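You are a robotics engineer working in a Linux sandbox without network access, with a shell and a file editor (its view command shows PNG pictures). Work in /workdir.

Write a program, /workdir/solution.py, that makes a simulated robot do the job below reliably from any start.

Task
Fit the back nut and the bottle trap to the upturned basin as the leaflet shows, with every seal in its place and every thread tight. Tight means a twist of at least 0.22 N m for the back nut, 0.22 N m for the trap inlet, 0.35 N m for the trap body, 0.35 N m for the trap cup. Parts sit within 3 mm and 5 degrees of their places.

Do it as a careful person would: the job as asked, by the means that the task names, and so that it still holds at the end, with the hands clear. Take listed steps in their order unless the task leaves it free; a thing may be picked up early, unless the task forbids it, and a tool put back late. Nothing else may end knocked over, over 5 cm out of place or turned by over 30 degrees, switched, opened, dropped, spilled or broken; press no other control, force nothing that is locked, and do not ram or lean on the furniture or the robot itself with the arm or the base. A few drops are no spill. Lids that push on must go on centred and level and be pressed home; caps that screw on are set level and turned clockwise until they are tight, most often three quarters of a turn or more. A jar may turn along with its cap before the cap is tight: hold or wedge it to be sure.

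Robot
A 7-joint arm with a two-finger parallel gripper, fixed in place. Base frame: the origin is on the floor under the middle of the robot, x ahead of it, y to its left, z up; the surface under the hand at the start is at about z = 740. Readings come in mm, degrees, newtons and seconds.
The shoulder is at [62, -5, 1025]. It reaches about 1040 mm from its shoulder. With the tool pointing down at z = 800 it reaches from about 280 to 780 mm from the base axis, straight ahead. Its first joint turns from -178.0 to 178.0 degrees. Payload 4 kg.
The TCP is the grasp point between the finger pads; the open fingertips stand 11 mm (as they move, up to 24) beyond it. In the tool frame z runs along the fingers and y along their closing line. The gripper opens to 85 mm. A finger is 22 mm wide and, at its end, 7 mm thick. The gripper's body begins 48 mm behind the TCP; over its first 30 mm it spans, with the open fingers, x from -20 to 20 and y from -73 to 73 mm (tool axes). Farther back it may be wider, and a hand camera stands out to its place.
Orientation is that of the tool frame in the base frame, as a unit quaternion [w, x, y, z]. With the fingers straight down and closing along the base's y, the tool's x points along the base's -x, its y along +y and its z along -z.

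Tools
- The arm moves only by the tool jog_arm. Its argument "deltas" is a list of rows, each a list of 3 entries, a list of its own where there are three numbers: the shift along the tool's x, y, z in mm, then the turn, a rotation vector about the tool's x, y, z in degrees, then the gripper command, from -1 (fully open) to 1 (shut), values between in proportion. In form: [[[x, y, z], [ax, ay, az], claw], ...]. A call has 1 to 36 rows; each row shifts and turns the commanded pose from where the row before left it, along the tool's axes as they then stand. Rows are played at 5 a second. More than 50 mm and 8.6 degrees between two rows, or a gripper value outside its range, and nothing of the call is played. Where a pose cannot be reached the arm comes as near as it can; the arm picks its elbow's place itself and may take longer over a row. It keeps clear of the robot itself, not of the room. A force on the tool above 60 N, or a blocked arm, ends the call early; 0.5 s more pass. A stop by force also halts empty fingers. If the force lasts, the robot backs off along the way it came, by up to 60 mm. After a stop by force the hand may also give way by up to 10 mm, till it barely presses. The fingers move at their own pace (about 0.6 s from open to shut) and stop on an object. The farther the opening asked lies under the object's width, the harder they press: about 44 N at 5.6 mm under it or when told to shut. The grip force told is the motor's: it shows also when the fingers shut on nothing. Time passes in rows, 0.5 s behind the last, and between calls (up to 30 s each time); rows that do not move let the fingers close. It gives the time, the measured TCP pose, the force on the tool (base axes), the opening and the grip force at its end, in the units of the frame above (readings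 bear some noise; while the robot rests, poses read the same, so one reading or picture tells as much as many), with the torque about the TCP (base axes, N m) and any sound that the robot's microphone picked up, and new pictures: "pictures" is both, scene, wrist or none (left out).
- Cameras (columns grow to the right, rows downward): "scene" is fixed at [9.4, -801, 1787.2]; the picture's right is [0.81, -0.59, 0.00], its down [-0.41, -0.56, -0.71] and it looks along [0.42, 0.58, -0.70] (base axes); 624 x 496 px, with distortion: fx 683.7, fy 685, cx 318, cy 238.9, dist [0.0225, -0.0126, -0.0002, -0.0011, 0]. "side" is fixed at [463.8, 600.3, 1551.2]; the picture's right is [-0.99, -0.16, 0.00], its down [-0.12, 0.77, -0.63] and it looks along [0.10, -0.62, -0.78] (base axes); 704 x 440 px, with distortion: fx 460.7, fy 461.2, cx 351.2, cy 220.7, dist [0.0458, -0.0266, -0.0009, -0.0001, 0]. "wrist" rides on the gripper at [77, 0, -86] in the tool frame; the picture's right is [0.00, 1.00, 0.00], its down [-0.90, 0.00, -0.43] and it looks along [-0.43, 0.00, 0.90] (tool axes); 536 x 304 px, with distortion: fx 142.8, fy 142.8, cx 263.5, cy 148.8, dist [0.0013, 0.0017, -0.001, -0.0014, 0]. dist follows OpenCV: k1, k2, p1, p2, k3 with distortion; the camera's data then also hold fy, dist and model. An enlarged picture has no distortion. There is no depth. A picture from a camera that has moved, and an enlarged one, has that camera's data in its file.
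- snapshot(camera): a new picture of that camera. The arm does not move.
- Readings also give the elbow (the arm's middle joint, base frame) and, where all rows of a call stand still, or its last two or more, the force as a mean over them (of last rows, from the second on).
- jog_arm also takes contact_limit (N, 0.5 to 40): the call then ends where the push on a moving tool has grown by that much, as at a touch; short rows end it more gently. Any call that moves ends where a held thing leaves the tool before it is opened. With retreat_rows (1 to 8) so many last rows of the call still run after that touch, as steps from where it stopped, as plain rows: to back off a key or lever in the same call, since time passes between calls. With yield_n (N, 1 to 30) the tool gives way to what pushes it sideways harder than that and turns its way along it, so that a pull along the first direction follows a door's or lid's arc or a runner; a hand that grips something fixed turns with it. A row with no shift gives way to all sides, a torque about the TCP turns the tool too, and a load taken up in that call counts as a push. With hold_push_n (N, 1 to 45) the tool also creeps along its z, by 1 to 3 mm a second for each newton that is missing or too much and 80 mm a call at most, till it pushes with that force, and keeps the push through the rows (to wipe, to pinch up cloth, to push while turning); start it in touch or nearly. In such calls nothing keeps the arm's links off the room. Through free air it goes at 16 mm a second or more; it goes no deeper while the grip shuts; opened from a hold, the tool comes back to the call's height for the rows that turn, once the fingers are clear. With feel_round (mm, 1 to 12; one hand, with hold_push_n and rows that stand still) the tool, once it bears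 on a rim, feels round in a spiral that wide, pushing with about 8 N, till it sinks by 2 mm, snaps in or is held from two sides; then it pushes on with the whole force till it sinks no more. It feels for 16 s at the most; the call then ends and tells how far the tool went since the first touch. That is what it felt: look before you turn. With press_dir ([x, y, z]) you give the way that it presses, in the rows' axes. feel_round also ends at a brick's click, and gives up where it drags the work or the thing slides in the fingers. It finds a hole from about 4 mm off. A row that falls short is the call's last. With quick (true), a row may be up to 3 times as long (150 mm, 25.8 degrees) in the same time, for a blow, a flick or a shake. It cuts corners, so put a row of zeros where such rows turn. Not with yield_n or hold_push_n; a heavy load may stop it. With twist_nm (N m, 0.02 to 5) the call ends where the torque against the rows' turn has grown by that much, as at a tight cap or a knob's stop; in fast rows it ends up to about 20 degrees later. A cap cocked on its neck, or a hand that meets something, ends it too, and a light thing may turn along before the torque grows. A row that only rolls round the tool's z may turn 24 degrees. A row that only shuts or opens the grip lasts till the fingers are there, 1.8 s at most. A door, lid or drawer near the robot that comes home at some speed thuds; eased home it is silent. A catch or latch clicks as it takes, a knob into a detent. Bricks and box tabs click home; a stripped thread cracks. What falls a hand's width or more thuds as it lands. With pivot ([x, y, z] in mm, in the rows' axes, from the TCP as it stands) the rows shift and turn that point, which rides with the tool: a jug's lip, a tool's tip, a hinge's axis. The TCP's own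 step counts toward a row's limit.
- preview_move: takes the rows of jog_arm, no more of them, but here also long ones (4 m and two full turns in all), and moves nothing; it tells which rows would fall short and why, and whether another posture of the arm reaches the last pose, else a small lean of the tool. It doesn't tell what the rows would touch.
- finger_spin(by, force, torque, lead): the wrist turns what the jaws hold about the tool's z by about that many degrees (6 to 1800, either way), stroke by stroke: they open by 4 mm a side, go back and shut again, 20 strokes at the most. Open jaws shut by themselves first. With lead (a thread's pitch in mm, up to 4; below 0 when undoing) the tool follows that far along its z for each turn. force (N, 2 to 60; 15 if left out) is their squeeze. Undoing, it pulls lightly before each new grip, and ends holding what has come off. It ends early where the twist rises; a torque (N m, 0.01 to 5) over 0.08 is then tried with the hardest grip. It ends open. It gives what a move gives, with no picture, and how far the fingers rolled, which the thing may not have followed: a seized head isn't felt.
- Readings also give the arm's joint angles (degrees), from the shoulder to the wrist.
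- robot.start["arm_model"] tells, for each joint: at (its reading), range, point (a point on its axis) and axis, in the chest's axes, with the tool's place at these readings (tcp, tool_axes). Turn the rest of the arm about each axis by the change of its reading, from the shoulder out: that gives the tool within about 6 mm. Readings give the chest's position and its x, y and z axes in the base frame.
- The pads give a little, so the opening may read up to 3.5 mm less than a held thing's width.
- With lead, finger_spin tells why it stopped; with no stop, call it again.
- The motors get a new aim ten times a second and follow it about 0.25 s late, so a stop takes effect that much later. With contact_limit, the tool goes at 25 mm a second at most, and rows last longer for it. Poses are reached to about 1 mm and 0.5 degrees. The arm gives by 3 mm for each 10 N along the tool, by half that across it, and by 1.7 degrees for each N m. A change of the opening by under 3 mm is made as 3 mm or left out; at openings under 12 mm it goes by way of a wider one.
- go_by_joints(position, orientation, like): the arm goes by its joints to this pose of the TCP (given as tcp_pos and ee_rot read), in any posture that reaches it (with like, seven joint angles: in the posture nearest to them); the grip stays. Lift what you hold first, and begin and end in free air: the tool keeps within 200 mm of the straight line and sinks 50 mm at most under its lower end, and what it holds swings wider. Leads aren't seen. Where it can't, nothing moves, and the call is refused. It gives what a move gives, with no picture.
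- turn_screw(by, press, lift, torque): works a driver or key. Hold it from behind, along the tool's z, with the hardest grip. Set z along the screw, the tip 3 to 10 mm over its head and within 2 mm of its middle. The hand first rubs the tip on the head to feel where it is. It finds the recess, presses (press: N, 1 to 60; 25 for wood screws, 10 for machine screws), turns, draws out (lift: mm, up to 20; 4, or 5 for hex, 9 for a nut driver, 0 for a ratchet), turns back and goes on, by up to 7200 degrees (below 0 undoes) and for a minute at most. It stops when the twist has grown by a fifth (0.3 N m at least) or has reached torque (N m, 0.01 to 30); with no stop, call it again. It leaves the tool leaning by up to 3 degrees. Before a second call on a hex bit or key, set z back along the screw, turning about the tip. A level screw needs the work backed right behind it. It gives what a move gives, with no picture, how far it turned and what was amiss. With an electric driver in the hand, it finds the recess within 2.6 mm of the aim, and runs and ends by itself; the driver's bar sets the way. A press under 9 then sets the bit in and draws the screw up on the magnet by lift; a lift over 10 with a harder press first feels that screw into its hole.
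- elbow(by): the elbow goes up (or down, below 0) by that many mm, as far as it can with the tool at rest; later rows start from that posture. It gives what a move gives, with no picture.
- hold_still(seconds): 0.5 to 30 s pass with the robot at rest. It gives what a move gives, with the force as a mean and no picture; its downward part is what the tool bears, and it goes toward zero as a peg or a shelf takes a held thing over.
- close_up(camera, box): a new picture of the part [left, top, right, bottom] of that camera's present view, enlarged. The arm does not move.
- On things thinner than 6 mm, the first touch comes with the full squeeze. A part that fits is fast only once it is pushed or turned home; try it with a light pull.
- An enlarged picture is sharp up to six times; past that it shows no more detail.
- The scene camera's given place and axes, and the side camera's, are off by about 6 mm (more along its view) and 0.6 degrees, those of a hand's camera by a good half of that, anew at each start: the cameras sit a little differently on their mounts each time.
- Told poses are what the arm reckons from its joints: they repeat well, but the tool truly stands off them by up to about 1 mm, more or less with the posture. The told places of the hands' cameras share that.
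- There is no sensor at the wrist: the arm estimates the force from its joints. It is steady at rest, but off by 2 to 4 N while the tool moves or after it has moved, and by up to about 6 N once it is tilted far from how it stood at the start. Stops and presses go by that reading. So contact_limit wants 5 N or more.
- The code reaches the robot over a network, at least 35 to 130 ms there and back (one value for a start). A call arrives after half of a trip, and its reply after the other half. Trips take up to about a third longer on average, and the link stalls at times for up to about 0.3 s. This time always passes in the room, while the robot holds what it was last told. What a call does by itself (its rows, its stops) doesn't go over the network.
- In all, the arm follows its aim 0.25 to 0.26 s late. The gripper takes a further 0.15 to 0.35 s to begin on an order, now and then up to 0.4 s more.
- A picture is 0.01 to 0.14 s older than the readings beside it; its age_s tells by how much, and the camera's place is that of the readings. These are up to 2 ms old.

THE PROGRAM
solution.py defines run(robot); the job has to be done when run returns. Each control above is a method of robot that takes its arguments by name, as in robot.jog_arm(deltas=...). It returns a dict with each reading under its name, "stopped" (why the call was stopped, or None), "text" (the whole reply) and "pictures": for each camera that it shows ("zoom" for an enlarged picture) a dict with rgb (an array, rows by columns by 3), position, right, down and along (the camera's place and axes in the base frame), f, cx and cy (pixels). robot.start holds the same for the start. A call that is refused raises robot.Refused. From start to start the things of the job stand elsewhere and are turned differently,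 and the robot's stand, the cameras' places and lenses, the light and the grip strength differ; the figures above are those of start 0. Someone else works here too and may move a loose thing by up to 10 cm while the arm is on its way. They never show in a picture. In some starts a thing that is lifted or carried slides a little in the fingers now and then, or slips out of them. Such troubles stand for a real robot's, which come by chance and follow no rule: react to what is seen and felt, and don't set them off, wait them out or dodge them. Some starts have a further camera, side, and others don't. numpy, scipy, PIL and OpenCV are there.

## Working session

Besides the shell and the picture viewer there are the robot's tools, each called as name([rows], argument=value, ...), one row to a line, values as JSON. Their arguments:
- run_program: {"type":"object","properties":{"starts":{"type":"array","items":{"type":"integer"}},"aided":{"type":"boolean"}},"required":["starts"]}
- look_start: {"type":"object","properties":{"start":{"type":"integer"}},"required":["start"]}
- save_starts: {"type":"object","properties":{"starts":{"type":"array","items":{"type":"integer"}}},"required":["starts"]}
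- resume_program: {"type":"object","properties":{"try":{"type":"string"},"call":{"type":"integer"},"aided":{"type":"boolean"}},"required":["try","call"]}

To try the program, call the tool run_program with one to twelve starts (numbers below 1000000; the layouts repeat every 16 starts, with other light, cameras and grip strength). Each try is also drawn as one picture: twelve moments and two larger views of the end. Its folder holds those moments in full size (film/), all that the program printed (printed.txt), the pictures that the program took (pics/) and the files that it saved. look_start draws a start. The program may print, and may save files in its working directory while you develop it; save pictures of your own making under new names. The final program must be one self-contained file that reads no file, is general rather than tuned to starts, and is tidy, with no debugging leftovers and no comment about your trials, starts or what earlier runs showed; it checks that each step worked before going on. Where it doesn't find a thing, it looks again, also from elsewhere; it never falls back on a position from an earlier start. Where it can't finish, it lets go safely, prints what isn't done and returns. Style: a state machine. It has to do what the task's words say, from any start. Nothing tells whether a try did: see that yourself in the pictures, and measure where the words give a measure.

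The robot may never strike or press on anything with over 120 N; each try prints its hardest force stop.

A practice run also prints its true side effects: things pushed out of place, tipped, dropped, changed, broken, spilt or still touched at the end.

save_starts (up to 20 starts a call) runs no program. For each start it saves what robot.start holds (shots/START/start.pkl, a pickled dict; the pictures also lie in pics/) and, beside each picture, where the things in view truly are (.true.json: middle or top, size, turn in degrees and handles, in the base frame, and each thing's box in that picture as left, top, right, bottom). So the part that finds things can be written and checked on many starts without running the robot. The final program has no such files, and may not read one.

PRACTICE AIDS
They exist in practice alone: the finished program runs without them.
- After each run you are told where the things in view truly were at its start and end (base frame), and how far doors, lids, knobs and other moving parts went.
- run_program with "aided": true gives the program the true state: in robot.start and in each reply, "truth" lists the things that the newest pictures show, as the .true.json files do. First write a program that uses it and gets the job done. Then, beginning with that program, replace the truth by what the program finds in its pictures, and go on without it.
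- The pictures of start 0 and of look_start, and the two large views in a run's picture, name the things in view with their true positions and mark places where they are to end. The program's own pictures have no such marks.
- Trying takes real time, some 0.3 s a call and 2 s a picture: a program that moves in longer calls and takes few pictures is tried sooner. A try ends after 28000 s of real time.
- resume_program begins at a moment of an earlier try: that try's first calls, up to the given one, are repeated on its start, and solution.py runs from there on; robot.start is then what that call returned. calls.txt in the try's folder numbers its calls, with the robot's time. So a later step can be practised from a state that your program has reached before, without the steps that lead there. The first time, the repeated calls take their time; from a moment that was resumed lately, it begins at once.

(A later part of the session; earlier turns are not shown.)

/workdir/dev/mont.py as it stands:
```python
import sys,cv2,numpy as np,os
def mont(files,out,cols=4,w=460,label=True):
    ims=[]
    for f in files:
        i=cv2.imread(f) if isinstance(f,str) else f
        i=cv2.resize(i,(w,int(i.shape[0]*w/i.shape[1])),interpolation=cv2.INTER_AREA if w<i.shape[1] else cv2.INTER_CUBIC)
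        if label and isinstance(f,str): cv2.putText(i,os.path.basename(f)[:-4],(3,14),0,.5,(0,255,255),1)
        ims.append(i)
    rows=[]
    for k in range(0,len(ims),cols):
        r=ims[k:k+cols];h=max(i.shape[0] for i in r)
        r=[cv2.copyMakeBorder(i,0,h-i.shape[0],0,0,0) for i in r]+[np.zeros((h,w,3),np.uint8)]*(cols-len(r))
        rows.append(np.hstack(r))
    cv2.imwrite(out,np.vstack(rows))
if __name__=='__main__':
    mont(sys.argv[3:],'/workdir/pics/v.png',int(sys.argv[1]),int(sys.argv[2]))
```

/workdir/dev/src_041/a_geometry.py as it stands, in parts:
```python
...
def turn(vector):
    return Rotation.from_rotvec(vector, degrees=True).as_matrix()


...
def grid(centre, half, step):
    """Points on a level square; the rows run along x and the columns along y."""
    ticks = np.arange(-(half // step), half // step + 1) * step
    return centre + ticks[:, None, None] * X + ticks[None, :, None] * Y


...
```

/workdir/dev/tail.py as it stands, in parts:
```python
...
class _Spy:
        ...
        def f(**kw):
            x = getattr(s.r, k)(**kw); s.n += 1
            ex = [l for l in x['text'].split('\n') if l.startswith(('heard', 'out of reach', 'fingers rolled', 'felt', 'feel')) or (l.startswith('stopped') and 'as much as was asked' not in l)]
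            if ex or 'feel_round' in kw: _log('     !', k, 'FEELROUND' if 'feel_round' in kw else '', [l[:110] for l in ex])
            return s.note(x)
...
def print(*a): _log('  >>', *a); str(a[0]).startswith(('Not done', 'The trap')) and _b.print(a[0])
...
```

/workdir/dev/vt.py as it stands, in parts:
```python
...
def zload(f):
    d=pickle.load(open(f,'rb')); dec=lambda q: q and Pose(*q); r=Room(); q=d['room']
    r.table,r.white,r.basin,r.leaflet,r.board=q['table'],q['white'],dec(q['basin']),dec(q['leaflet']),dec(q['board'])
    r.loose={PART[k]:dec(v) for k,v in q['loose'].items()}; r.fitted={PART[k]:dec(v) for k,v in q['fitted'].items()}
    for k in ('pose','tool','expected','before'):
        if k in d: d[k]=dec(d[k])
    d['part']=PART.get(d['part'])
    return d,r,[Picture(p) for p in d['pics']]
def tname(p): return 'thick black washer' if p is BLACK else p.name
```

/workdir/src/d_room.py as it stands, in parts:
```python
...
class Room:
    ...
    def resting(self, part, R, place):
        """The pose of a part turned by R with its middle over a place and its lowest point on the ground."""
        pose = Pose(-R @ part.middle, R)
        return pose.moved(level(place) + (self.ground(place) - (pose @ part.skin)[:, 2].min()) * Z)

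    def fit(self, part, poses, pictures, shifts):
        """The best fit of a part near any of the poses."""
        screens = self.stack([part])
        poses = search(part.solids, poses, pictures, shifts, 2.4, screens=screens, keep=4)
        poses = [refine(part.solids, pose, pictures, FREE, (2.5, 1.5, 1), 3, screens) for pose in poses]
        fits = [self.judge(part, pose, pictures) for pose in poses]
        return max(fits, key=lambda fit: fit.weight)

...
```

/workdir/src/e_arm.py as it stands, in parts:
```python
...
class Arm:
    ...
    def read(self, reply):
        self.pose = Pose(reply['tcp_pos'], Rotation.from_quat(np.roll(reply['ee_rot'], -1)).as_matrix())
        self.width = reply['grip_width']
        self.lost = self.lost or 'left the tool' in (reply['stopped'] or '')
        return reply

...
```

```bash
cd /workdir; cat dev/tail.py; cat dev/ed.py; cat dev/an.py; cat dev/vt.py; cat dev/extra_black.py | head -40
```

```text
# ================= DEV ONLY =================
import pickle as _pk, time as _t, builtins as _b
np.set_printoptions(precision=1, suppress=True, linewidth=200)
_N = {BLACK:'thick black washer'}
class _Spy:
    def __init__(s, r): s.r = r; s.n = 0; s.truth = {}; s.clock = 0; s.note(r.start); s.start = r.start; s.Refused = r.Refused
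    def note(s, x):
        for t in x.get('truth') or []: s.truth[t['name']] = t
        s.clock = x.get('clock', s.clock); s.gf = x.get('grip_force', 0); return x
    def __getattr__(s, k):
        def f(**kw):
            x = getattr(s.r, k)(**kw); s.n += 1
            ex = [l for l in x['text'].split('\n') if l.startswith(('heard', 'out of reach', 'fingers rolled', 'felt', 'feel')) or (l.startswith('stopped') and 'as much as was asked' not in l)]
            if ex or 'feel_round' in kw: _log('     !', k, 'FEELROUND' if 'feel_round' in kw else '', [l[:110] for l in ex])
            return s.note(x)
        return f
_F = open('log.txt', 'w'); _S = []; _K = [0]
def _log(*a): _b.print(*a, file=_F, flush=True)
def print(*a): _log('  >>', *a); str(a[0]).startswith(('Not done', 'The trap')) and _b.print(a[0])
def _short(p): return p.name.replace('trap ', '').replace('back ', '').replace('dip ', '').split()[0] if p else '-'
def _err(part, pose):
    t = _S[0].truth.get(_N.get(part, part.name))
    if t is None or pose is None: return ''
    pts = pose @ part.skin; m = pose @ part.middle + (11.3 * pose.R[:, 0] if part is BODY else 0)
    return 'err%s tilt%.0f/%d' % (m - t['centre'], pose.tilt, t['tilt']) + (' yaw%.0f/%d' % (heading(pose.R[:, 0]), t['yaw']) if part is BODY else '')
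def _save(tag, pics, part=None, pose=None, screens=(), **extra):
    _K[0] += 1; name = 'z%03d_%s' % (_K[0], tag); ims = []
    for p in pics:
        im = p.rgb[:, :, ::-1].copy()
        if pose is not None:
            for u, v in p.project(outline(part.solids, pose, p.pose.p, 2, screens)[0]):
                if 1 <= u < im.shape[1] - 1 and 1 <= v < im.shape[0] - 1: im[int(v + .5), int(u + .5)] = (0, 255, 255)
        ims.append(im)
    if ims: cv2.imwrite(name + '.jpg', np.hstack(ims), [1, 93])
    enc = lambda q: None if q is None else (q.p, q.R)
    R = _S[1].room
    _pk.dump(dict(pics=[dict(rgb=p.rgb, position=p.pose.p, right=p.pose.R[:, 0], down=p.pose.R[:, 1], along=p.pose.R[:, 2], f=p.f, cx=p.centre[0], cy=p.centre[1]) for p in pics],
        part=part and part.name, pose=enc(pose), truth=dict(_S[0].truth), tool=enc(_S[1].arm.pose), width=_S[1].arm.width,
        room=dict(table=R.table, white=R.white, basin=enc(R.basin), leaflet=enc(R.leaflet), board=enc(R.board), loose={p.name: enc(q) for p, q in R.loose.items()}, fitted={p.name: enc(q) for p, q in R.fitted.items()}),
        **{k: enc(v) if isinstance(v, Pose) else v for k, v in extra.items()}), open(name + '.pkl', 'wb'))
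    return name[:4]
def _wrap(cls, name, after):
    f = getattr(cls, name)
    def g(self, *a, **k):
        before = dict(self.loose) if cls is Room else None
        r = f(self, *a, **k); after(self, r, before, *a, **k); return r
    setattr(cls, name, g)
def _fs(tool, w): return [(finger_blocks(w), tool)]
def _sh(R, part, pose, pics, screens=None): return -1 if pose is None else even_support(part.solids, pose, pics, R.stack([part]))[0] if screens is None else support(part.solids, pose, pics, 2, screens)
_wrap(Room, 'recognise', lambda R, r, b, parts, pics, place: _log('   ', _save('rec_' + _short(r or parts[0]), pics, r, R.loose.get(r), place=place, parts=[p.name for p in parts]), 'recognise', _short(r), place if r is None else R.loose[r].p, r and '%.2f' % _sh(R, r, R.loose[r], pics), r and _err(r, R.loose[r])))
_wrap(Room, 'confirm', lambda R, r, b, part, pic, tool, w: _log('   ', _save('con_' + _short(part), [pic], part, R.loose[part], _fs(tool, w), before=b[part]), 'confirm', r, R.loose[part].p - b[part].p, '%.2f' % _sh(R, part, R.loose[part], [pic], _fs(tool, w)), _err(part, R.loose[part])))
_wrap(Room, 'in_hand', lambda R, r, b, part, ex, pic, tool, w: _log('   ', _save('hand_' + _short(part), [pic], part, r, _fs(tool, w), expected=ex), 'in_hand', r and (r @ part.middle - ex @ part.middle) @ tool.R, r and swing(ex.axis, r.axis) @ tool.R, '%.2f' % (_sh(R, part, r, [pic.widened(38.8 / w)], _fs(tool, 38.8)) if part.soft else _sh(R, part, r, [pic], _fs(tool, w))), _err(part, r), 'exp', _err(part, ex)))
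_wrap(Room, 'on_stack', lambda R, r, b, part, pics: _log('   ', _save('chk_' + _short(part), pics, part, r, R.stack([part])), 'on_stack', r and r.p - R.goal(part).p, '%.2f' % _sh(R, part, r, pics), _err(part, r or R.goal(part))))
_wrap(Room, 'find_board', lambda R, r, b, pics: _log('   ', _save('sur', pics), 'board', R.board and R.board.p))
_wrap(Arm, 'feel', lambda A, r, b, pose, *a: _log('    feel left', pose.p - A.pose.p))
def _gl(P, g, part, to=None): _log('    grasp', g and 'pitch %d open %d lean %.0f' % (180 - g.tool.tilt, g.opening, 180 - (P.room.loose[part] @ g.tool).tilt), to and '-> %s tilt %.0f lean %.0f' % (to.p, to.tilt, 180 - (to @ g.tool).tilt) or '')
_wrap(Planner, 'grasp_to_fit', lambda P, r, b, part: _gl(P, r, part))
_wrap(Planner, 'grasp_to_shift', lambda P, r, b, part: _gl(P, r[0], part, r[1]))
_cal = calibrate
def calibrate(*a):
    r = _cal(*a); _log('    cal', len(a[0]), r[0], r[1].p, Rotation.from_matrix(r[1].R).as_rotvec(degrees=True), '%.2f' % r[2]); return r
def _state(name):
    f = getattr(Job, name)
    def g(self):
        _log('#%d t%.0f %s %s w%.1f tries%d g%.0f' % (_S[0].n, _S[0].clock, name.upper(), _short(self.part), self.arm.width, self.tries, _S[0].gf))
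        R = self.room; enc = lambda q: None if q is None else (q.p.tolist(), q.R.tolist())
        if name == 'find': _log('STATE', _S[0].n, repr(dict(table=float(R.table), white=R.white.tolist(), basin=enc(R.basin), leaflet=enc(R.leaflet), board=enc(R.board), corr=enc(self.arm.correction), opening=float(self.arm.opening), loose={p.name: enc(q) for p, q in R.loose.items()}, fitted=len(R.fitted))))
        return f(self)
    g.__name__ = name; setattr(Job, name, g)
for _n in 'begin survey calibrate search find unseat pick set_down carry place tighten check centre press recover let_go finish'.split(): _state(_n)
RESUME = None
def run(robot):
    _S[:] = [_Spy(robot)]
    if 'wrist' not in robot.start['pictures']: _S[0].start = dict(robot.start, pictures=robot.snapshot(camera='wrist')['pictures'])
    job = Job(_S[0]); _S.append(job); t0 = _t.process_time()
    if RESUME:
        n, d, first = RESUME; _S[0].n += n; R = job.room; dec = lambda q: q and Pose(*q)
        R.table, R.white, R.basin, R.leaflet, R.board = d['table'], np.array(d['white']), dec(d['basin']), dec(d['leaflet']), dec(d['board'])
        R.loose = {p: dec(d['loose'][p.name]) for p in LEAFLET_ORDER if p.name in d['loose']}; R.fitted = {p: R.goal(p) for p in LEAFLET_ORDER[:d['fitted']]}
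        job.arm.correction, job.arm.opening, job.calibrated, job.begin = dec(d['corr']), min(job.arm.width, 85) if first != 'find' else d['opening'], True, getattr(job, first)
    try: job.run()
    except Exception:
        import traceback; _log(traceback.format_exc()); _b.print(traceback.format_exc()[-900:])
    _b.print('calls', _S[0].n, 'clock %.0f cpu %.0f' % (_S[0].clock, _t.process_time() - t0))
def sub(f,a,b):
    import glob
    f=glob.glob('/workdir/src/%s_*.py'%f)[0] if len(f)==1 else f
    s=open(f).read(); assert s.count(a)==1,(f,a,s.count(a)); open(f,'w').write(s.replace(a,b))
def between(f,a,b,new):
    import glob
    f=glob.glob('/workdir/src/%s_*.py'%f)[0] if len(f)==1 else f
    s=open(f).read(); assert s.count(a)==1,(f,a,s.count(a)); i=s.index(a); j=s.index(b,i+1) if b else len(s); open(f,'w').write(s[:i]+new+s[j:])
import sys,re,glob
# short digest of logs: only what is out of the ordinary
for pat in sys.argv[1:]:
  for f in sorted(glob.glob('/workdir/runs/%s*/log.txt'%pat)):
    print('==',f.split('/')[-2]); seq=[]; last=None
    for l in open(f):
        l=l.rstrip()
        if l.startswith('STATE'): continue
        m=re.match(r'#(\d+) t(\d+) (\w+) (\S+)',l)
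        if m:
            if m[4]!=last: seq.append('\n %s#%s'%(m[4],m[1])); last=m[4]
            seq.append({'FIND':'f','PICK':'p','CARRY':'c','PLACE':'pl','CHECK':'k','TIGHTEN':'T','UNSEAT':'u','SET_DOWN':'sd'}.get(m[3],m[3])); continue
        z=re.search(r'z\d+',l); z=z[0] if z else ''
        if '>>' in l: seq.append('{%s}'%l.split(': ',2)[-1][:60].strip())
        elif 'finger_spin' in l: seq.append(''.join(re.findall(r'rolled: (\d+)',l))+('!' if 'rose' in l else '')+('' if 'rose' in l or 'stopped' not in l else '{%s}'%l.split('stopped')[1][:40]))
        elif 'heard' in l: seq.append('{%s}'%l[l.index('heard'):][:40])
        elif "FEELROUND" in l or "! jog_arm []" in l: seq.append('FEELROUND')
        elif ' cal ' in l:
            if float(l.split()[-1])>.4: seq.append('cal%s'%l.split()[-1])
        elif 'recognise -' in l: seq.append('(%s none)'%z)
        elif 'on_stack None' in l: seq.append('(%s None)'%z)
        elif 'Traceback' in l or 'Error' in l: seq.append(l)
        else:
            e=re.search(r'err\[([^\]]*)\] tilt(\d+)/(\d+)',l)
            if e:
                v=[float(x) for x in e[1].split()]
                if max(map(abs,v))>2.2 or 5<abs(int(e[2])-int(e[3]))<175: seq.append('(%s %s err%s t%s/%s)'%(z,l.split()[1][:3],v,e[2],e[3]))
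                if 'in_hand' in l:
                    s=[float(x) for x in re.search(r'in_hand \[([^\]]*)\]',l)[1].split()]
                    if max(map(abs,s))>3: seq.append('(%s slid%s)'%(z,s))
                if 'on_stack' in l and 'yaw' in l: seq.append(re.search(r'yaw\S+',l)[0])
    print(' '.join(seq))
import sys,pickle,glob,time,os
src=''.join(open(f).read() for f in sorted(glob.glob('/workdir/src/[a-z]_*.py')))
exec(compile(src,'src','exec'))
sys.path.insert(0,'/workdir/dev')
from mont import mont
np.set_printoptions(precision=2,suppress=True,linewidth=170)
def load(s,n): return pickle.load(open(f'/workdir/dev/d{s}/{n}.pkl','rb'))
def draw(pic,bodies,crop=None,screens=()):
    im=pic.rgb[:,:,::-1].copy()
    for k,(solids,pose) in enumerate(bodies):
        pts,_=outline(solids,pose,pic.pose.p,max(1.5,3*pic.pixel_size(pose.p)),screens)
        for u,v in pic.project(pts):
            if 0<=u<im.shape[1]-.5 and 0<=v<im.shape[0]-.5: im[int(v+.5),int(u+.5)]=[(0,255,255),(255,0,255),(0,255,0)][k%3]
    return im
PART={p.name:p for p in LEAFLET_ORDER}
def zload(f):
    d=pickle.load(open(f,'rb')); dec=lambda q: q and Pose(*q); r=Room(); q=d['room']
    r.table,r.white,r.basin,r.leaflet,r.board=q['table'],q['white'],dec(q['basin']),dec(q['leaflet']),dec(q['board'])
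    r.loose={PART[k]:dec(v) for k,v in q['loose'].items()}; r.fitted={PART[k]:dec(v) for k,v in q['fitted'].items()}
    for k in ('pose','tool','expected','before'):
        if k in d: d[k]=dec(d[k])
    d['part']=PART.get(d['part'])
    return d,r,[Picture(p) for p in d['pics']]
def tname(p): return 'thick black washer' if p is BLACK else p.name

def _exp(self):
  try:
    A,R=self.arm,self.room; S=_S[0]; P=BLACK
    def T(tag=None):
        p=A.picture(A.pose@(20*Z),50)
        if tag: _save(tag,[p])
        return S.truth[_N[P]]
    def ts(tag=None): t=T(tag); return '%s t%d w%.1f'%(np.array(t['centre']),t['tilt'],A.width)
    out=towards(0)
    def where():
        self.travel(tool_at(np.array([580,-251,800.]),out,-Z,50)); return np.array(T()['centre'])*(1,1,0)+R.table*Z
    for mode,w,lev in [('o',0,.5),('o',51,.5),('o',48,.5),('o',53,.5),('o',44,.5),('w',0,3),('w',0,1.5),('w',0,4)]:
        p=where()
        tool,op=(tool_at(p+lev*Z,out,-Z,max(w,30)),68) if mode=='o' else (tool_at(p+23*out+lev*Z,out,-Z,10),20)
        A.grip(op); self.travel(tool.moved(25*Z)); A.settle(tool.moved(25*Z)); A.feel(tool,8); A.grip(w); s=ts('a')
        f=S.hold_still(seconds=.5)['grip_force']; A.move(A.pose.moved(25*Z),step=8); s+=' g%.0f | '%f+ts('b')
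        A.move(A.pose.moved(60*X),A.pose); s+=' | '+ts(); A.feel(tool,6)
        for o in np.arange(A.width+4,op,5): A.grip(o)
        A.grip(op); A.move(A.pose.moved(30*Z),step=8); _log(mode,w,lev,s)
  except Trouble as t: _log(t)
Job.find=_exp
```

```bash
cd /workdir; mv dev/extra.py dev/extra_scoop.py; python3 dev/an.py 043; ls runs/043_start14 | head -80
```

```text
== 043_start11

 black#0 BEGIN SURVEY CALIBRATE SEARCH f p {the fingers do not hold it} RECOVER LET_GO f p {the fingers do not hold it} RECOVER LET_GO f p {the fingers do not hold it} RECOVER LET_GO f p {the fingers do not hold it} RECOVER LET_GO f p c pl k 
 white#187 f p c pl k 
 nut#221 f p c pl T 930 135! k 
 blue#262 f p {the fingers do not hold it} RECOVER LET_GO f p c pl k 
 inlet#316 f p c pl T 920 143! k 
 red#357 f u f p c pl k 
 body#407 f (z047 rec err[0.9, -2.4, 0.6] t90/90) p sd f (z049 rec err[1.5, -2.3, 0.8] t90/90) p (z050 con err[1.4, -2.6, 0.8] t90/90) sd f p c pl T 840 70! k yaw-84/-85 
 tube#490 f p c pl k 
 green#522 f u f u f u f u f u f u f u f u f u f p c pl k PRESS {stopped in row 3: the held thing left the tool; the commande} RECOVER LET_GO f SURVEY SEARCH k 
 cup#735 f p c pl T 886! k 
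 -#773 FINISH {>> The trap is fitted.}
== 043_start14

 black#0 BEGIN SURVEY CALIBRATE SEARCH (z010 rec err[0.6, 0.1, -3.8] t178/0) f p {the fingers do not hold it} RECOVER LET_GO f p c pl FEELROUND k 
 white#143 f p c pl k 
 nut#174 f p c pl T 940 134! k 
 blue#216 f p c pl k PRESS k CENTRE k PRESS k CENTRE k PRESS k 
 inlet#332 f p c pl T 860 218! k 
 red#374 f u f p c pl k PRESS k 
 body#437 f p sd f p c pl T 850 71! k yaw-85/-87 
 tube#498 f p c pl k 
 green#532 f u f p c pl k PRESS k 
 cup#594 f (z061 rec err[0.6, 0.0, -3.1] t179/0) p (z062 con err[0.1, -1.7, -3.1] t179/0) sd f p sd f (z065 rec err[0.1, -0.3, -3.5] t178/0) p (z066 con err[-0.5, -1.7, -3.5] t178/0) sd f p sd f p c pl T 871! k 
 -#724 FINISH {>> The trap is fitted.}
== 043_start15

 black#0 BEGIN SURVEY CALIBRATE SEARCH f p c pl k 
 white#124 f p c (z018 slid[1.3, -0.3, -3.4]) pl k 
 nut#157 f p c pl T 910 143! k 
 blue#197 f p c pl k 
 inlet#235 f p c pl T 850 219! k 
 red#274 f u f p c pl k PRESS k 
 body#338 f p sd f p c pl T 830 94! k yaw-85/-86 
 tube#401 f p c pl k 
 green#435 f u f u f u f u f p c pl k PRESS k PRESS k PRESS k PRESS k 
 cup#593 f p c pl T 850 41! k 
 -#634 FINISH {>> The trap is fitted.}
== 043_start5

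 black#0 BEGIN SURVEY CALIBRATE SEARCH f p c (z014 slid[0.6, -0.2, -4.7]) pl k 
 white#125 f p c pl k 
 nut#159 f p c pl T 960 113! k (z023 on_ err[-0.2, 0.5, -2.5] t3/0) 
 blue#201 f p c pl k 
 inlet#239 f p c pl T 880 193! k 
 red#281 f u f p c pl k 
 body#332 f p sd f p c pl T 896! k yaw-84/-85 
 tube#390 f p c (z045 slid[0.4, -1.0, -4.2]) pl k 
 green#424 f u f u f u f p c pl k PRESS {stopped in row 3: the held thing left the tool; the commande} RECOVER LET_GO f SURVEY SEARCH k 
 cup#531 f p c pl T 892! k 
 -#570 FINISH {>> The trap is fitted.}
== 043_start6

 black#0 BEGIN SURVEY CALIBRATE SEARCH f p c pl FEELROUND k 
 white#128 f p c pl k 
 nut#159 f p c pl T 950 113! k 
 blue#199 f p c pl k p sd f p c pl k 
 inlet#294 f p c pl T 850 244! k 
 red#336 f u f p c pl k 
 body#382 f p sd f p c pl T 891! k yaw-85/-87 
 tube#444 f p c pl k 
 green#473 f u f p c pl k CENTRE k PRESS k PRESS k 
 cup#567 f p sd f p c pl T 840 70! k 
 -#627 FINISH {>> The trap is fitted.}
== 043_start8

 black#0 BEGIN SURVEY CALIBRATE SEARCH f p {the fingers do not hold it} RECOVER LET_GO f p c pl k 
 white#143 f p c pl k 
 nut#177 f p (z023 con err[-57.4, 33.3, 0.6] t0/0) {it is no longer where it was seen} RECOVER LET_GO f (z024 none) SURVEY SEARCH f p c pl T 940 135! k 
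 blue#253 f p c pl k 
 inlet#291 f p c pl T 860 252! k 
 red#326 f u f p c pl k PRESS k 
 body#392 f p sd f p sd f p c pl T 830 98! k yaw-87/-89 
 tube#470 f p c pl k 
 green#504 f u f p c pl k PRESS {stopped in row 3: the held thing left the tool; the commande} RECOVER LET_GO f SURVEY SEARCH k 
 cup#579 f p c (z066 slid[-4.5, -0.3, 6.9]) pl T 860 41! k 
 -#620 FINISH {>> The trap is fitted.}
calls.txt
film
film.png
log.txt
pics
printed.txt
solution.py
z001_sur.jpg
z001_sur.pkl
z002_rec_black.jpg
z002_rec_black.pkl
z003_rec_white.jpg
z003_rec_white.pkl
z004_rec_nut.jpg
z004_rec_nut.pkl
z005_rec_blue.jpg
z005_rec_blue.pkl
z006_rec_red.jpg
z006_rec_red.pkl
z007_rec_green.jpg
z007_rec_green.pkl
z008_rec_inlet.jpg
z008_rec_inlet.pkl
z009_rec_body.jpg
z009_rec_body.pkl
z010_rec_cup.jpg
z010_rec_cup.pkl
z011_rec_tube.jpg
z011_rec_tube.pkl
z012_rec_black.jpg
z012_rec_black.pkl
z013_con_black.jpg
z013_con_black.pkl
z014_rec_black.jpg
z014_rec_black.pkl
z015_con_black.jpg
z015_con_black.pkl
z016_hand_black.jpg
z016_hand_black.pkl
z017_chk_black.jpg
z017_chk_black.pkl
z018_rec_white.jpg
z018_rec_white.pkl
z019_con_white.jpg
z019_con_white.pkl
z020_hand_white.jpg
z020_hand_white.pkl
z021_chk_white.jpg
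z021_chk_white.pkl
z022_rec_nut.jpg
z022_rec_nut.pkl
z023_con_nut.jpg
z023_con_nut.pkl
z024_hand_nut.jpg
z024_hand_nut.pkl
z025_chk_nut.jpg
z025_chk_nut.pkl
z026_rec_blue.jpg
z026_rec_blue.pkl
z027_con_blue.jpg
z027_con_blue.pkl
z028_hand_blue.jpg
z028_hand_blue.pkl
z029_chk_blue.jpg
z029_chk_blue.pkl
z030_chk_blue.jpg
z030_chk_blue.pkl
z031_chk_blue.jpg
z031_chk_blue.pkl
z032_chk_blue.jpg
z032_chk_blue.pkl
z033_chk_blue.jpg
z033_chk_blue.pkl
z034_chk_blue.jpg
z034_chk_blue.pkl
z035_rec_inlet.jpg
z035_rec_inlet.pkl
z036_con_inlet.jpg
z036_con_inlet.pkl
z037_hand_inlet.jpg
```

```bash
cd /workdir; python3 dev/mont.py 1 1400 runs/043_start14/z010_rec_cup.jpg runs/043_start14/z061_rec_cup.jpg runs/043_start14/z065_rec_cup.jpg runs/043_start14/z063*.jpg; grep -h "rec_cup\|recognise cup" runs/04[13]*/log.txt | cut -c1-130
```

```text
    z009 recognise cup [ 600.9 -321.7  739.9] 0.17 err[-0.1 -0.7 -0.1] tilt0/0
    z056 recognise cup [ 600.9 -321.7  739.9] 0.17 err[-0.1 -0.7 -0.1] tilt0/0
    z010 recognise cup [ 609.  -389.9  739.9] 0.22 err[-0.   0.1 -0.1] tilt0/0
    z060 recognise cup [ 609.3 -389.7  739.9] 0.23 err[ 0.3  0.3 -0.1] tilt0/0
    z008 recognise cup [ 493.8 -212.7  740.1] 0.16 err[-0.2  1.3  0.1] tilt0/0
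    z069 recognise cup [ 493.5 -212.8  740.1] 0.18 err[-0.5  1.2  0.1] tilt0/0
    z071 recognise cup [ 497.3 -212.9  740.1] 0.16 err[-0.7  1.1  0.1] tilt0/0
    z008 recognise cup [ 409.5 -225.6  740. ] 0.20 err[ 0.5 -0.6 -0. ] tilt0/0
    z057 recognise cup [ 410.  -225.9  740. ] 0.19 err[ 1.  -0.9 -0. ] tilt0/0
    z010 recognise cup [ 614.8 -334.9  739.1] 0.19 err[ 1.8  2.1 -0.9] tilt0/0
    z054 recognise cup [ 614.3 -336.   739.1] 0.16 err[ 1.3  1.  -0.9] tilt0/0
    z009 recognise cup [ 642.  -466.8  739.9] 0.26 err[ 1.   0.2 -0.1] tilt0/0
    z059 recognise cup [ 641.6 -466.8  739.9] 0.25 err[ 0.6  0.2 -0.1] tilt0/0
    z008 recognise cup [440.2 -65.8 738.5] 0.19 err[ 0.5 -1.7 -1.5] tilt1/0
    z074 recognise cup [440.7 -65.9 740.5] 0.16 err[ 0.7 -1.9  0.5] tilt0/0
    z010 recognise cup [ 680.2 -340.9  784.2] 0.19 err[ 0.6  0.1 -3.8] tilt178/0
    z061 recognise cup [ 680.  -340.8  784.9] 0.18 err[ 0.6  0.  -3.1] tilt179/0
    z063 recognise cup [ 550.8 -405.5  769.5] 0.27 err[-0.2 -0.5  0.5] tilt90/90
    z065 recognise cup [ 538.9 -421.   784.5] 0.19 err[ 0.1 -0.3 -3.5] tilt178/0
    z067 recognise cup [ 559.3 -410.4  769.4] 0.28 err[ 0.3 -1.4  0.4] tilt90/90
    z069 recognise cup [ 537.9 -420.8  740.3] 0.23 err[ 0.9 -0.8  0.3] tilt0/0
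    z009 recognise cup [ 631.1 -313.6  739.6] 0.22 err[ 1.1 -0.6 -0.4] tilt0/0
    z060 recognise cup [ 630.4 -313.9  739.6] 0.23 err[ 0.4 -0.9 -0.4] tilt0/0
    z011 recognise cup [ 686.6 -337.9  738.9] 0.20 err[-0.4  1.1 -1.1] tilt0/0
    z056 recognise cup [ 686.6 -337.9  738.9] 0.23 err[-0.4  1.1 -1.1] tilt0/0
    z011 recognise cup [ 903.7 -279.8  739.9] 0.20 err[-0.3  0.2 -0.1] tilt0/0
    z060 recognise cup [ 903.6 -280.   739.9] 0.20 err[-0.4  0.  -0.1] tilt0/0
    z062 recognise cup [ 638.3 -248.9  739.9] 0.16 err[-0.7  0.1 -0.1] tilt0/0
    z011 recognise cup [ 752.2 -388.9  740.1] 0.20 err[0.2 1.1 0.1] tilt0/0
    z064 recognise cup [ 752.  -388.9  740.1] 0.17 err[0.  1.1 0.1] tilt0/0
```

View /workdir/pics/v.png

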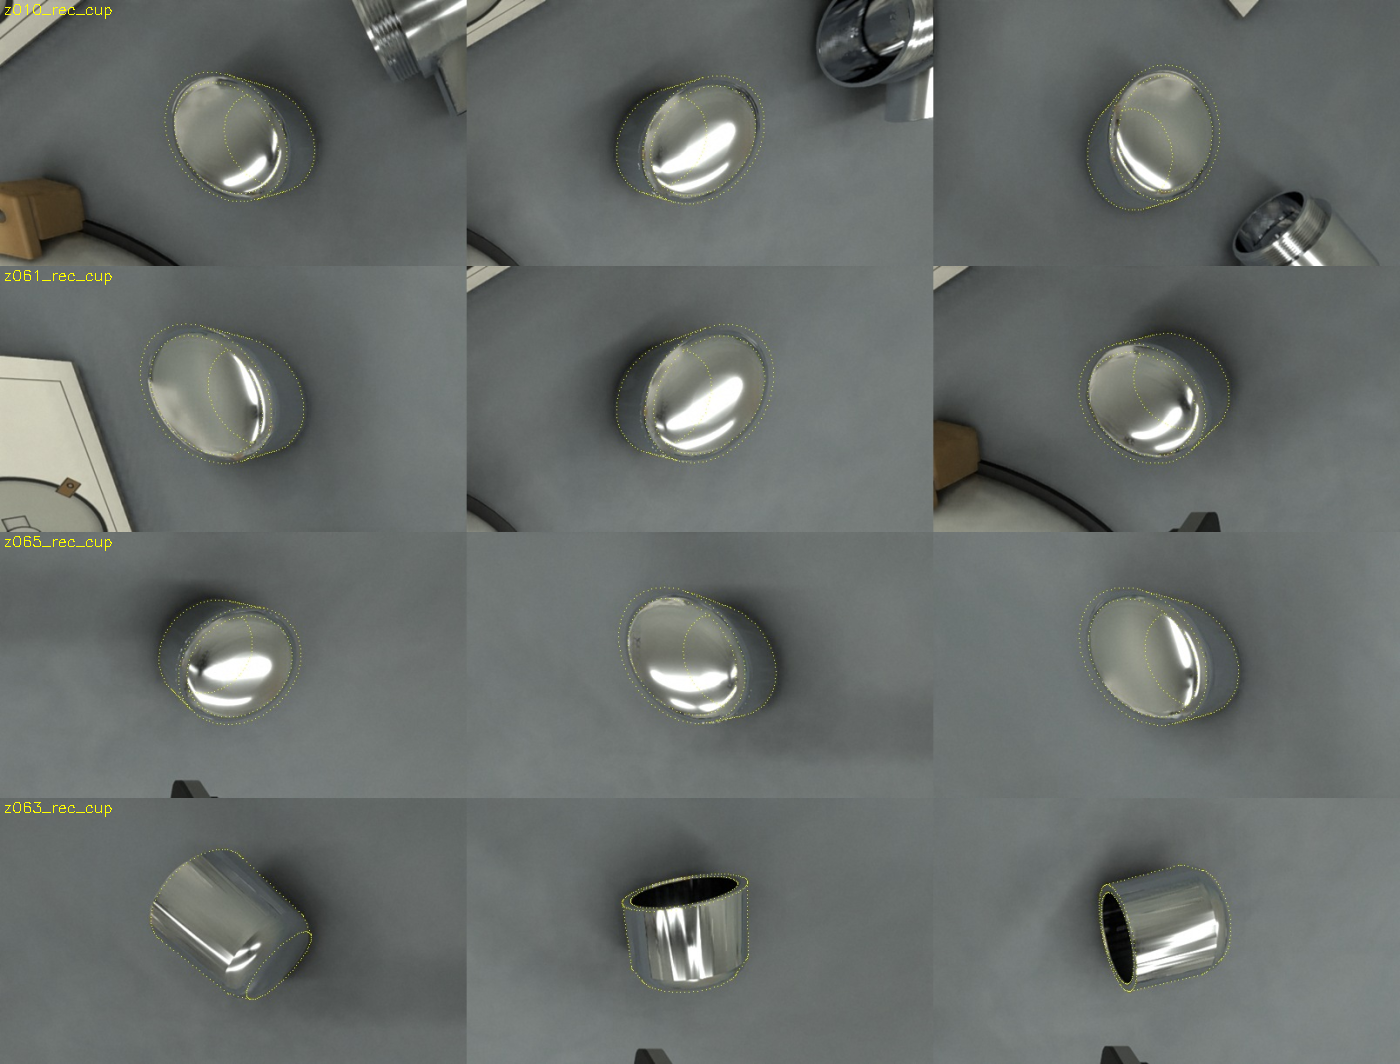

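```bash
cd /workdir; cat > dev/t30.py <<'E'
exec(open('/workdir/dev/vt.py').read())
from multiprocessing import Pool
def one(f):
    d,r,pics=zload(f); P=d['part']; r.loose.pop(P,None); place=d['place']; t=d['truth'].get(tname(P))
    shifts=grid(np.zeros(3),29,2.4); out=[]
    for tilts in ((0,),(180,)):
        ft=r.fit(P,[r.resting(P,turn(tilts[0]*Y),place)],pics,shifts)
        out.append('%.3f w%.1f sunk%.1f'%(ft.share,ft.weight,r.table-(ft.pose@P.skin)[:,2].min()))
    return f[14:33],t and t['tilt'],out
for x in Pool(4).map(one,sorted(glob.glob('/workdir/runs/04[13]*/z*rec_cup.pkl'))): print(*x)
E
nproc; OMP_NUM_THREADS=1 python3 dev/t30.py
```

```text
2multiprocessing.pool.RemoteTraceback: 
"""
Traceback (most recent call last):
  File "/workdir/dev/t30.py", line 4, in one
    d,r,pics=zload(f); P=d['part']; r.loose.pop(P,None); place=d['place']; t=d['truth'].get(tname(P))
                                                                                            ~~~~~^^^
  File "<string>", line 24, in tname
AttributeError: 'NoneType' object has no attribute 'name'
"""

The above exception was the direct cause of the following exception:

Traceback (most recent call last):
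  File "/workdir/dev/t30.py", line 10, in <module>
    for x in Pool(4).map(one,sorted(glob.glob('/workdir/runs/04[13]*/z*rec_cup.pkl'))): print(*x)
             ~~~~~~~~~~~^^^^^^^^^^^^^^^^^^^^^^^^^^^^^^^^^^^^^^^^^^^^^^^^^^^^^^^^^^^^^^
AttributeError: 'NoneType' object has no attribute 'name'
```

```bash
cd /workdir; sed -i "s/P=d\['part'\]; r.loose/P=CUP; r.loose/; s/Pool(4)/Pool(2)/" dev/t30.py; OMP_NUM_THREADS=1 python3 dev/t30.py
```

```text
041_start10/z009_re 0 ['0.178 w50.8 sunk1.0', '0.132 w46.6 sunk3.8']
041_start10/z056_re 0 ['0.193 w57.0 sunk1.6', '0.130 w45.5 sunk3.9']
041_start12/z010_re 0 ['0.237 w74.2 sunk1.5', '0.168 w66.7 sunk3.9']
041_start12/z060_re 0 ['0.225 w69.1 sunk1.1', '0.162 w63.2 sunk3.2']
041_start2/z008_rec 0 ['0.172 w47.8 sunk1.3', '0.120 w39.8 sunk2.4']
041_start2/z069_rec 0 ['0.191 w56.0 sunk0.6', '0.135 w48.1 sunk1.9']
041_start2/z071_rec 0 ['0.164 w45.3 sunk0.6', '0.122 w40.5 sunk1.8']
041_start3/z008_rec 0 ['0.208 w62.7 sunk2.0', '0.149 w56.1 sunk3.4']
041_start3/z057_rec 0 ['0.222 w68.2 sunk2.1', '0.149 w55.7 sunk3.8']
041_start4/z010_rec 0 ['0.177 w50.5 sunk1.3', '0.116 w37.6 sunk3.6']
041_start4/z054_rec 0 ['0.159 w43.3 sunk1.4', '0.095 w25.3 sunk2.2']
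041_start9/z009_rec 0 ['0.274 w86.7 sunk1.4', '0.180 w73.3 sunk2.8']
041_start9/z059_rec 0 ['0.252 w80.2 sunk0.8', '0.188 w78.3 sunk2.8']
041_start9/z062_rec 0 ['0.036 w-3.3 sunk-69.1', '0.045 w-1.8 sunk-68.8']
041_start9/z064_rec 0 ['0.034 w-6.1 sunk4.0', '0.027 w-12.7 sunk0.1']
041_start9/z065_rec 0 ['0.038 w-4.5 sunk-0.7', '0.043 w-4.2 sunk-1.1']
041_start9/z066_rec 0 ['0.040 w-3.8 sunk2.2', '0.035 w-8.3 sunk0.6']
041_start9/z067_rec 0 ['0.050 w0.1 sunk2.7', '0.040 w-5.6 sunk-0.9']
041_start9/z068_rec 0 ['0.034 w-6.3 sunk0.6', '0.032 w-9.7 sunk1.9']
043_start11/z008_re 0 ['0.193 w56.6 sunk2.3', '0.122 w40.9 sunk2.7']
043_start11/z074_re 0 ['0.178 w50.0 sunk1.8', '0.000 w-28.2 sunk4.1']
043_start14/z010_re 0 ['0.250 w77.3 sunk1.5', '0.192 w80.3 sunk3.7']
043_start14/z061_re 0 ['0.239 w75.1 sunk0.7', '0.183 w75.3 sunk3.0']
043_start14/z063_re 90 ['0.080 w11.7 sunk1.9', '0.075 w14.0 sunk2.8']
043_start14/z065_re 0 ['0.246 w77.0 sunk1.3', '0.190 w79.5 sunk3.4']
043_start14/z067_re 90 ['0.000 w-19.4 sunk4.7', '0.075 w14.2 sunk-0.7']
043_start14/z069_re 0 ['0.252 w79.1 sunk1.8', '0.177 w72.1 sunk3.7']
043_start15/z009_re 0 ['0.226 w69.7 sunk1.2', '0.164 w64.3 sunk3.0']
043_start15/z060_re 0 ['0.247 w78.0 sunk1.7', '0.176 w70.9 sunk3.7']
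043_start5/z011_rec 0 ['0.237 w74.5 sunk2.3', '0.103 w29.9 sunk0.7']
043_start5/z056_rec 0 ['0.257 w81.8 sunk1.0', '0.183 w75.0 sunk3.8']
043_start6/z011_rec 0 ['0.198 w58.0 sunk1.5', '0.000 w-28.2 sunk4.1']
043_start6/z060_rec 0 ['0.223 w68.7 sunk1.5', '0.150 w56.1 sunk3.7']
043_start6/z062_rec 0 ['0.182 w52.5 sunk1.9', '0.122 w40.7 sunk4.0']
043_start8/z011_rec 0 ['0.202 w59.4 sunk1.4', '0.136 w48.1 sunk3.7']
043_start8/z064_rec 0 ['0.204 w60.7 sunk1.9', '0.000 w-28.2 sunk4.1']
```

```bash
cd /workdir; for r in runs/04[13]_*; do echo $r; awk '/PICK blue/{p=1} /FIND inlet/{p=0} p' $r/log.txt | grep -v "^STATE" | grep "grasp\|in_hand\|on_stack\|feel left\|!" | cut -c1-170 | head -7; done
```

```text
runs/041_start10
    grasp pitch 0 open 54 lean 0 
    feel left [ 0.2  0.2 -0.7]
    z026 in_hand [ 1.  0. -0.] [ 0. -0. -0.] 0.38 err[ 0.6 -0.7  1.3] tilt0/0 exp err[0.1 0.2 1.3] tilt0/0
    feel left [ 0.6  0.2 -5.7]
    z027 on_stack [-0.8 -0.5  0.4] 0.57 err[-0.5 -0.5  0.8] tilt0/0
runs/041_start12
    grasp pitch 8 open 54 lean 8 
    feel left [ 0.4 -0.5 -0.3]
    z026 in_hand [ 0.2 -0.   0. ] [-0.  0.  0.] 0.39 err[0.9 0.6 0.2] tilt0/0 exp err[0.8 0.5 0.2] tilt0/0
    feel left [ 0.7 -0.2 -6.4]
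    z027 on_stack [-0.4 -0.1  0.2] 0.66 err[0.4 0.6 0.6] tilt0/0
runs/041_start2
    grasp pitch 0 open 54 lean 0 
    feel left [-0.3  0.3 -0.3]
    z031 in_hand [-0.1  0.  -0. ] [ 0. -0. -0.] 0.33 err[-0.6  0.4  0.2] tilt0/0 exp err[-0.6  0.4  0.2] tilt0/0
    feel left [-0.   0.1 -5.6]
    z032 on_stack [ 0.3 -0.1  0.9] 0.56 err[-0.3  1.   1.5] tilt0/0
runs/041_start3
    grasp pitch 8 open 54 lean 8 
    feel left [0.3 0.6 0.4]
    z026 in_hand [1.4 0.  0. ] [0. 0. 0.] 0.28 err[1.3 0.6 0.5] tilt0/1 exp err[-0.   0.2  0.3] tilt0/1
    feel left [ 0.3  0.2 -6.8]
    z027 on_stack [ 0.3  0.2 -0.3] 0.62 err[ 0.6 -0.1  0.2] tilt0/0
runs/041_start4
    grasp pitch 0 open 54 lean 0 
    feel left [ 0.4 -0.2 -0.4]
    z028 in_hand [0.4 0.  0. ] [ 0.  0. -0.] 0.28 err[ 0.4  0.4 -0.3] tilt0/0 exp err[ 0.2  0.7 -0.3] tilt0/0
    feel left [ 0.3 -0.2 -5.9]
    z029 on_stack [ 0.1  1.  -0.1] 0.51 err[ 1.3  1.2 -0.5] tilt0/0
runs/041_start9
    grasp pitch 24 open 54 lean 20 
    feel left [0.1 1.2 1.1]
    z028 in_hand [0.8 0.  0.5] [ 0.   2.8 -0. ] 0.42 err[-0.   1.   0.2] tilt3/4 exp err[-0.   0.4  1. ] tilt0/4
    feel left [ 0.5 -0.8 -9.1]
    z029 on_stack [ 1.1 -0.1  0.5] 0.64 err[0.8 0.3 0.9] tilt0/0
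runs/043_start11
    grasp pitch 8 open 54 lean 8 
    feel left [-0.   0.1 -0.1]
     ! jog_arm  ['stopped in row 1: the held thing left the tool; the commanded pose is now the measured one']
    grasp pitch 8 open 54 lean 8 
    feel left [-0.4 -0.2 -0.6]
    z036 in_hand [-0.2 -0.  -0. ] [-0. -0.  0.] 0.25 err[ 0.4 -0.4  0.9] tilt0/0 exp err[ 0.6 -0.3  0.9] tilt0/0
    feel left [ 0.3 -0.3 -5.8]
runs/043_start14
    grasp pitch 8 open 54 lean 8 
    feel left [ 0.5 -0.3  0.7]
    z028 in_hand [-0.5 -0.  -0. ] [-0. -0.  0.] 0.36 err[-0.1 -0.1 -0.4] tilt0/1 exp err[ 0.3  0.2 -0.5] tilt0/1
    feel left [ 0.1  0.4 -5.3]
    z029 on_stack [ 7.6 -7.4  8.3] 0.43 err[-0.2  0.4  0.5] tilt46/46
    feel left [-3.1  3.2 -6.2]
    z030 on_stack [ 4.4 -4.5  5.5] 0.58 err[-0.2  0.1  0.9] tilt25/24
runs/043_start15
    grasp pitch 0 open 54 lean 0 
    feel left [-0.  -0.2  0.4]
    z026 in_hand [-0.7  0.  -0. ] [ 0. -0.  0.] 0.22 err[-0.2 -0.8 -1.1] tilt0/0 exp err[ 0.5 -1.2 -1.1] tilt0/0
    feel left [ 0.5 -0.5 -5.6]
    z027 on_stack [-0.   0.6 -0.1] 0.61 err[ 0.9 -0.6  0. ] tilt0/0
runs/043_start5
    grasp pitch 0 open 54 lean 0 
    feel left [-1.   0.8  0.3]
    z026 in_hand [-0.3  0.  -0. ] [ 0. -0.  0.] 0.34 err[-0.8  0.1 -1.2] tilt0/0 exp err[-0.5 -0.1 -1.2] tilt0/0
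    feel left [ 0.3 -0.5 -5.8]
    z027 on_stack [0.5 0.8 0.6] 0.60 err[-0.6  0.4  0. ] tilt0/0
runs/043_start6
    grasp pitch 0 open 54 lean 0 
    feel left [ 0.9  0.3 -0.5]
    z026 in_hand [0.9 0.  0. ] [0. 0. 0.] 0.39 err[ 0.8 -0.   1. ] tilt0/0 exp err[ 0.2 -0.7  1. ] tilt0/0
    feel left [-0.1 -0.3 -5.6]
    z027 on_stack [-5.4  5.3 18.2] 0.41 err[-1.1 -0.1  0.6] tilt179/180
    grasp None 
    grasp pitch 124 open 54 lean 55 -> [517.3 -14.4 754.4] tilt 65 lean 60
runs/043_start8
    grasp pitch 0 open 54 lean 0 
    feel left [-0.4  0.7 -0.1]
    z033 in_hand [-0.9  0.  -0. ] [ 0. -0.  0.] 0.34 err[-0.4  0.2  0.2] tilt0/1 exp err[ 0.4 -0.3  0.2] tilt0/1
    feel left [ 0.3  0.  -5.9]
    z034 on_stack [ 0.8 -0.5  0.4] 0.57 err[-0.3  0.4  0.9] tilt0/0
```

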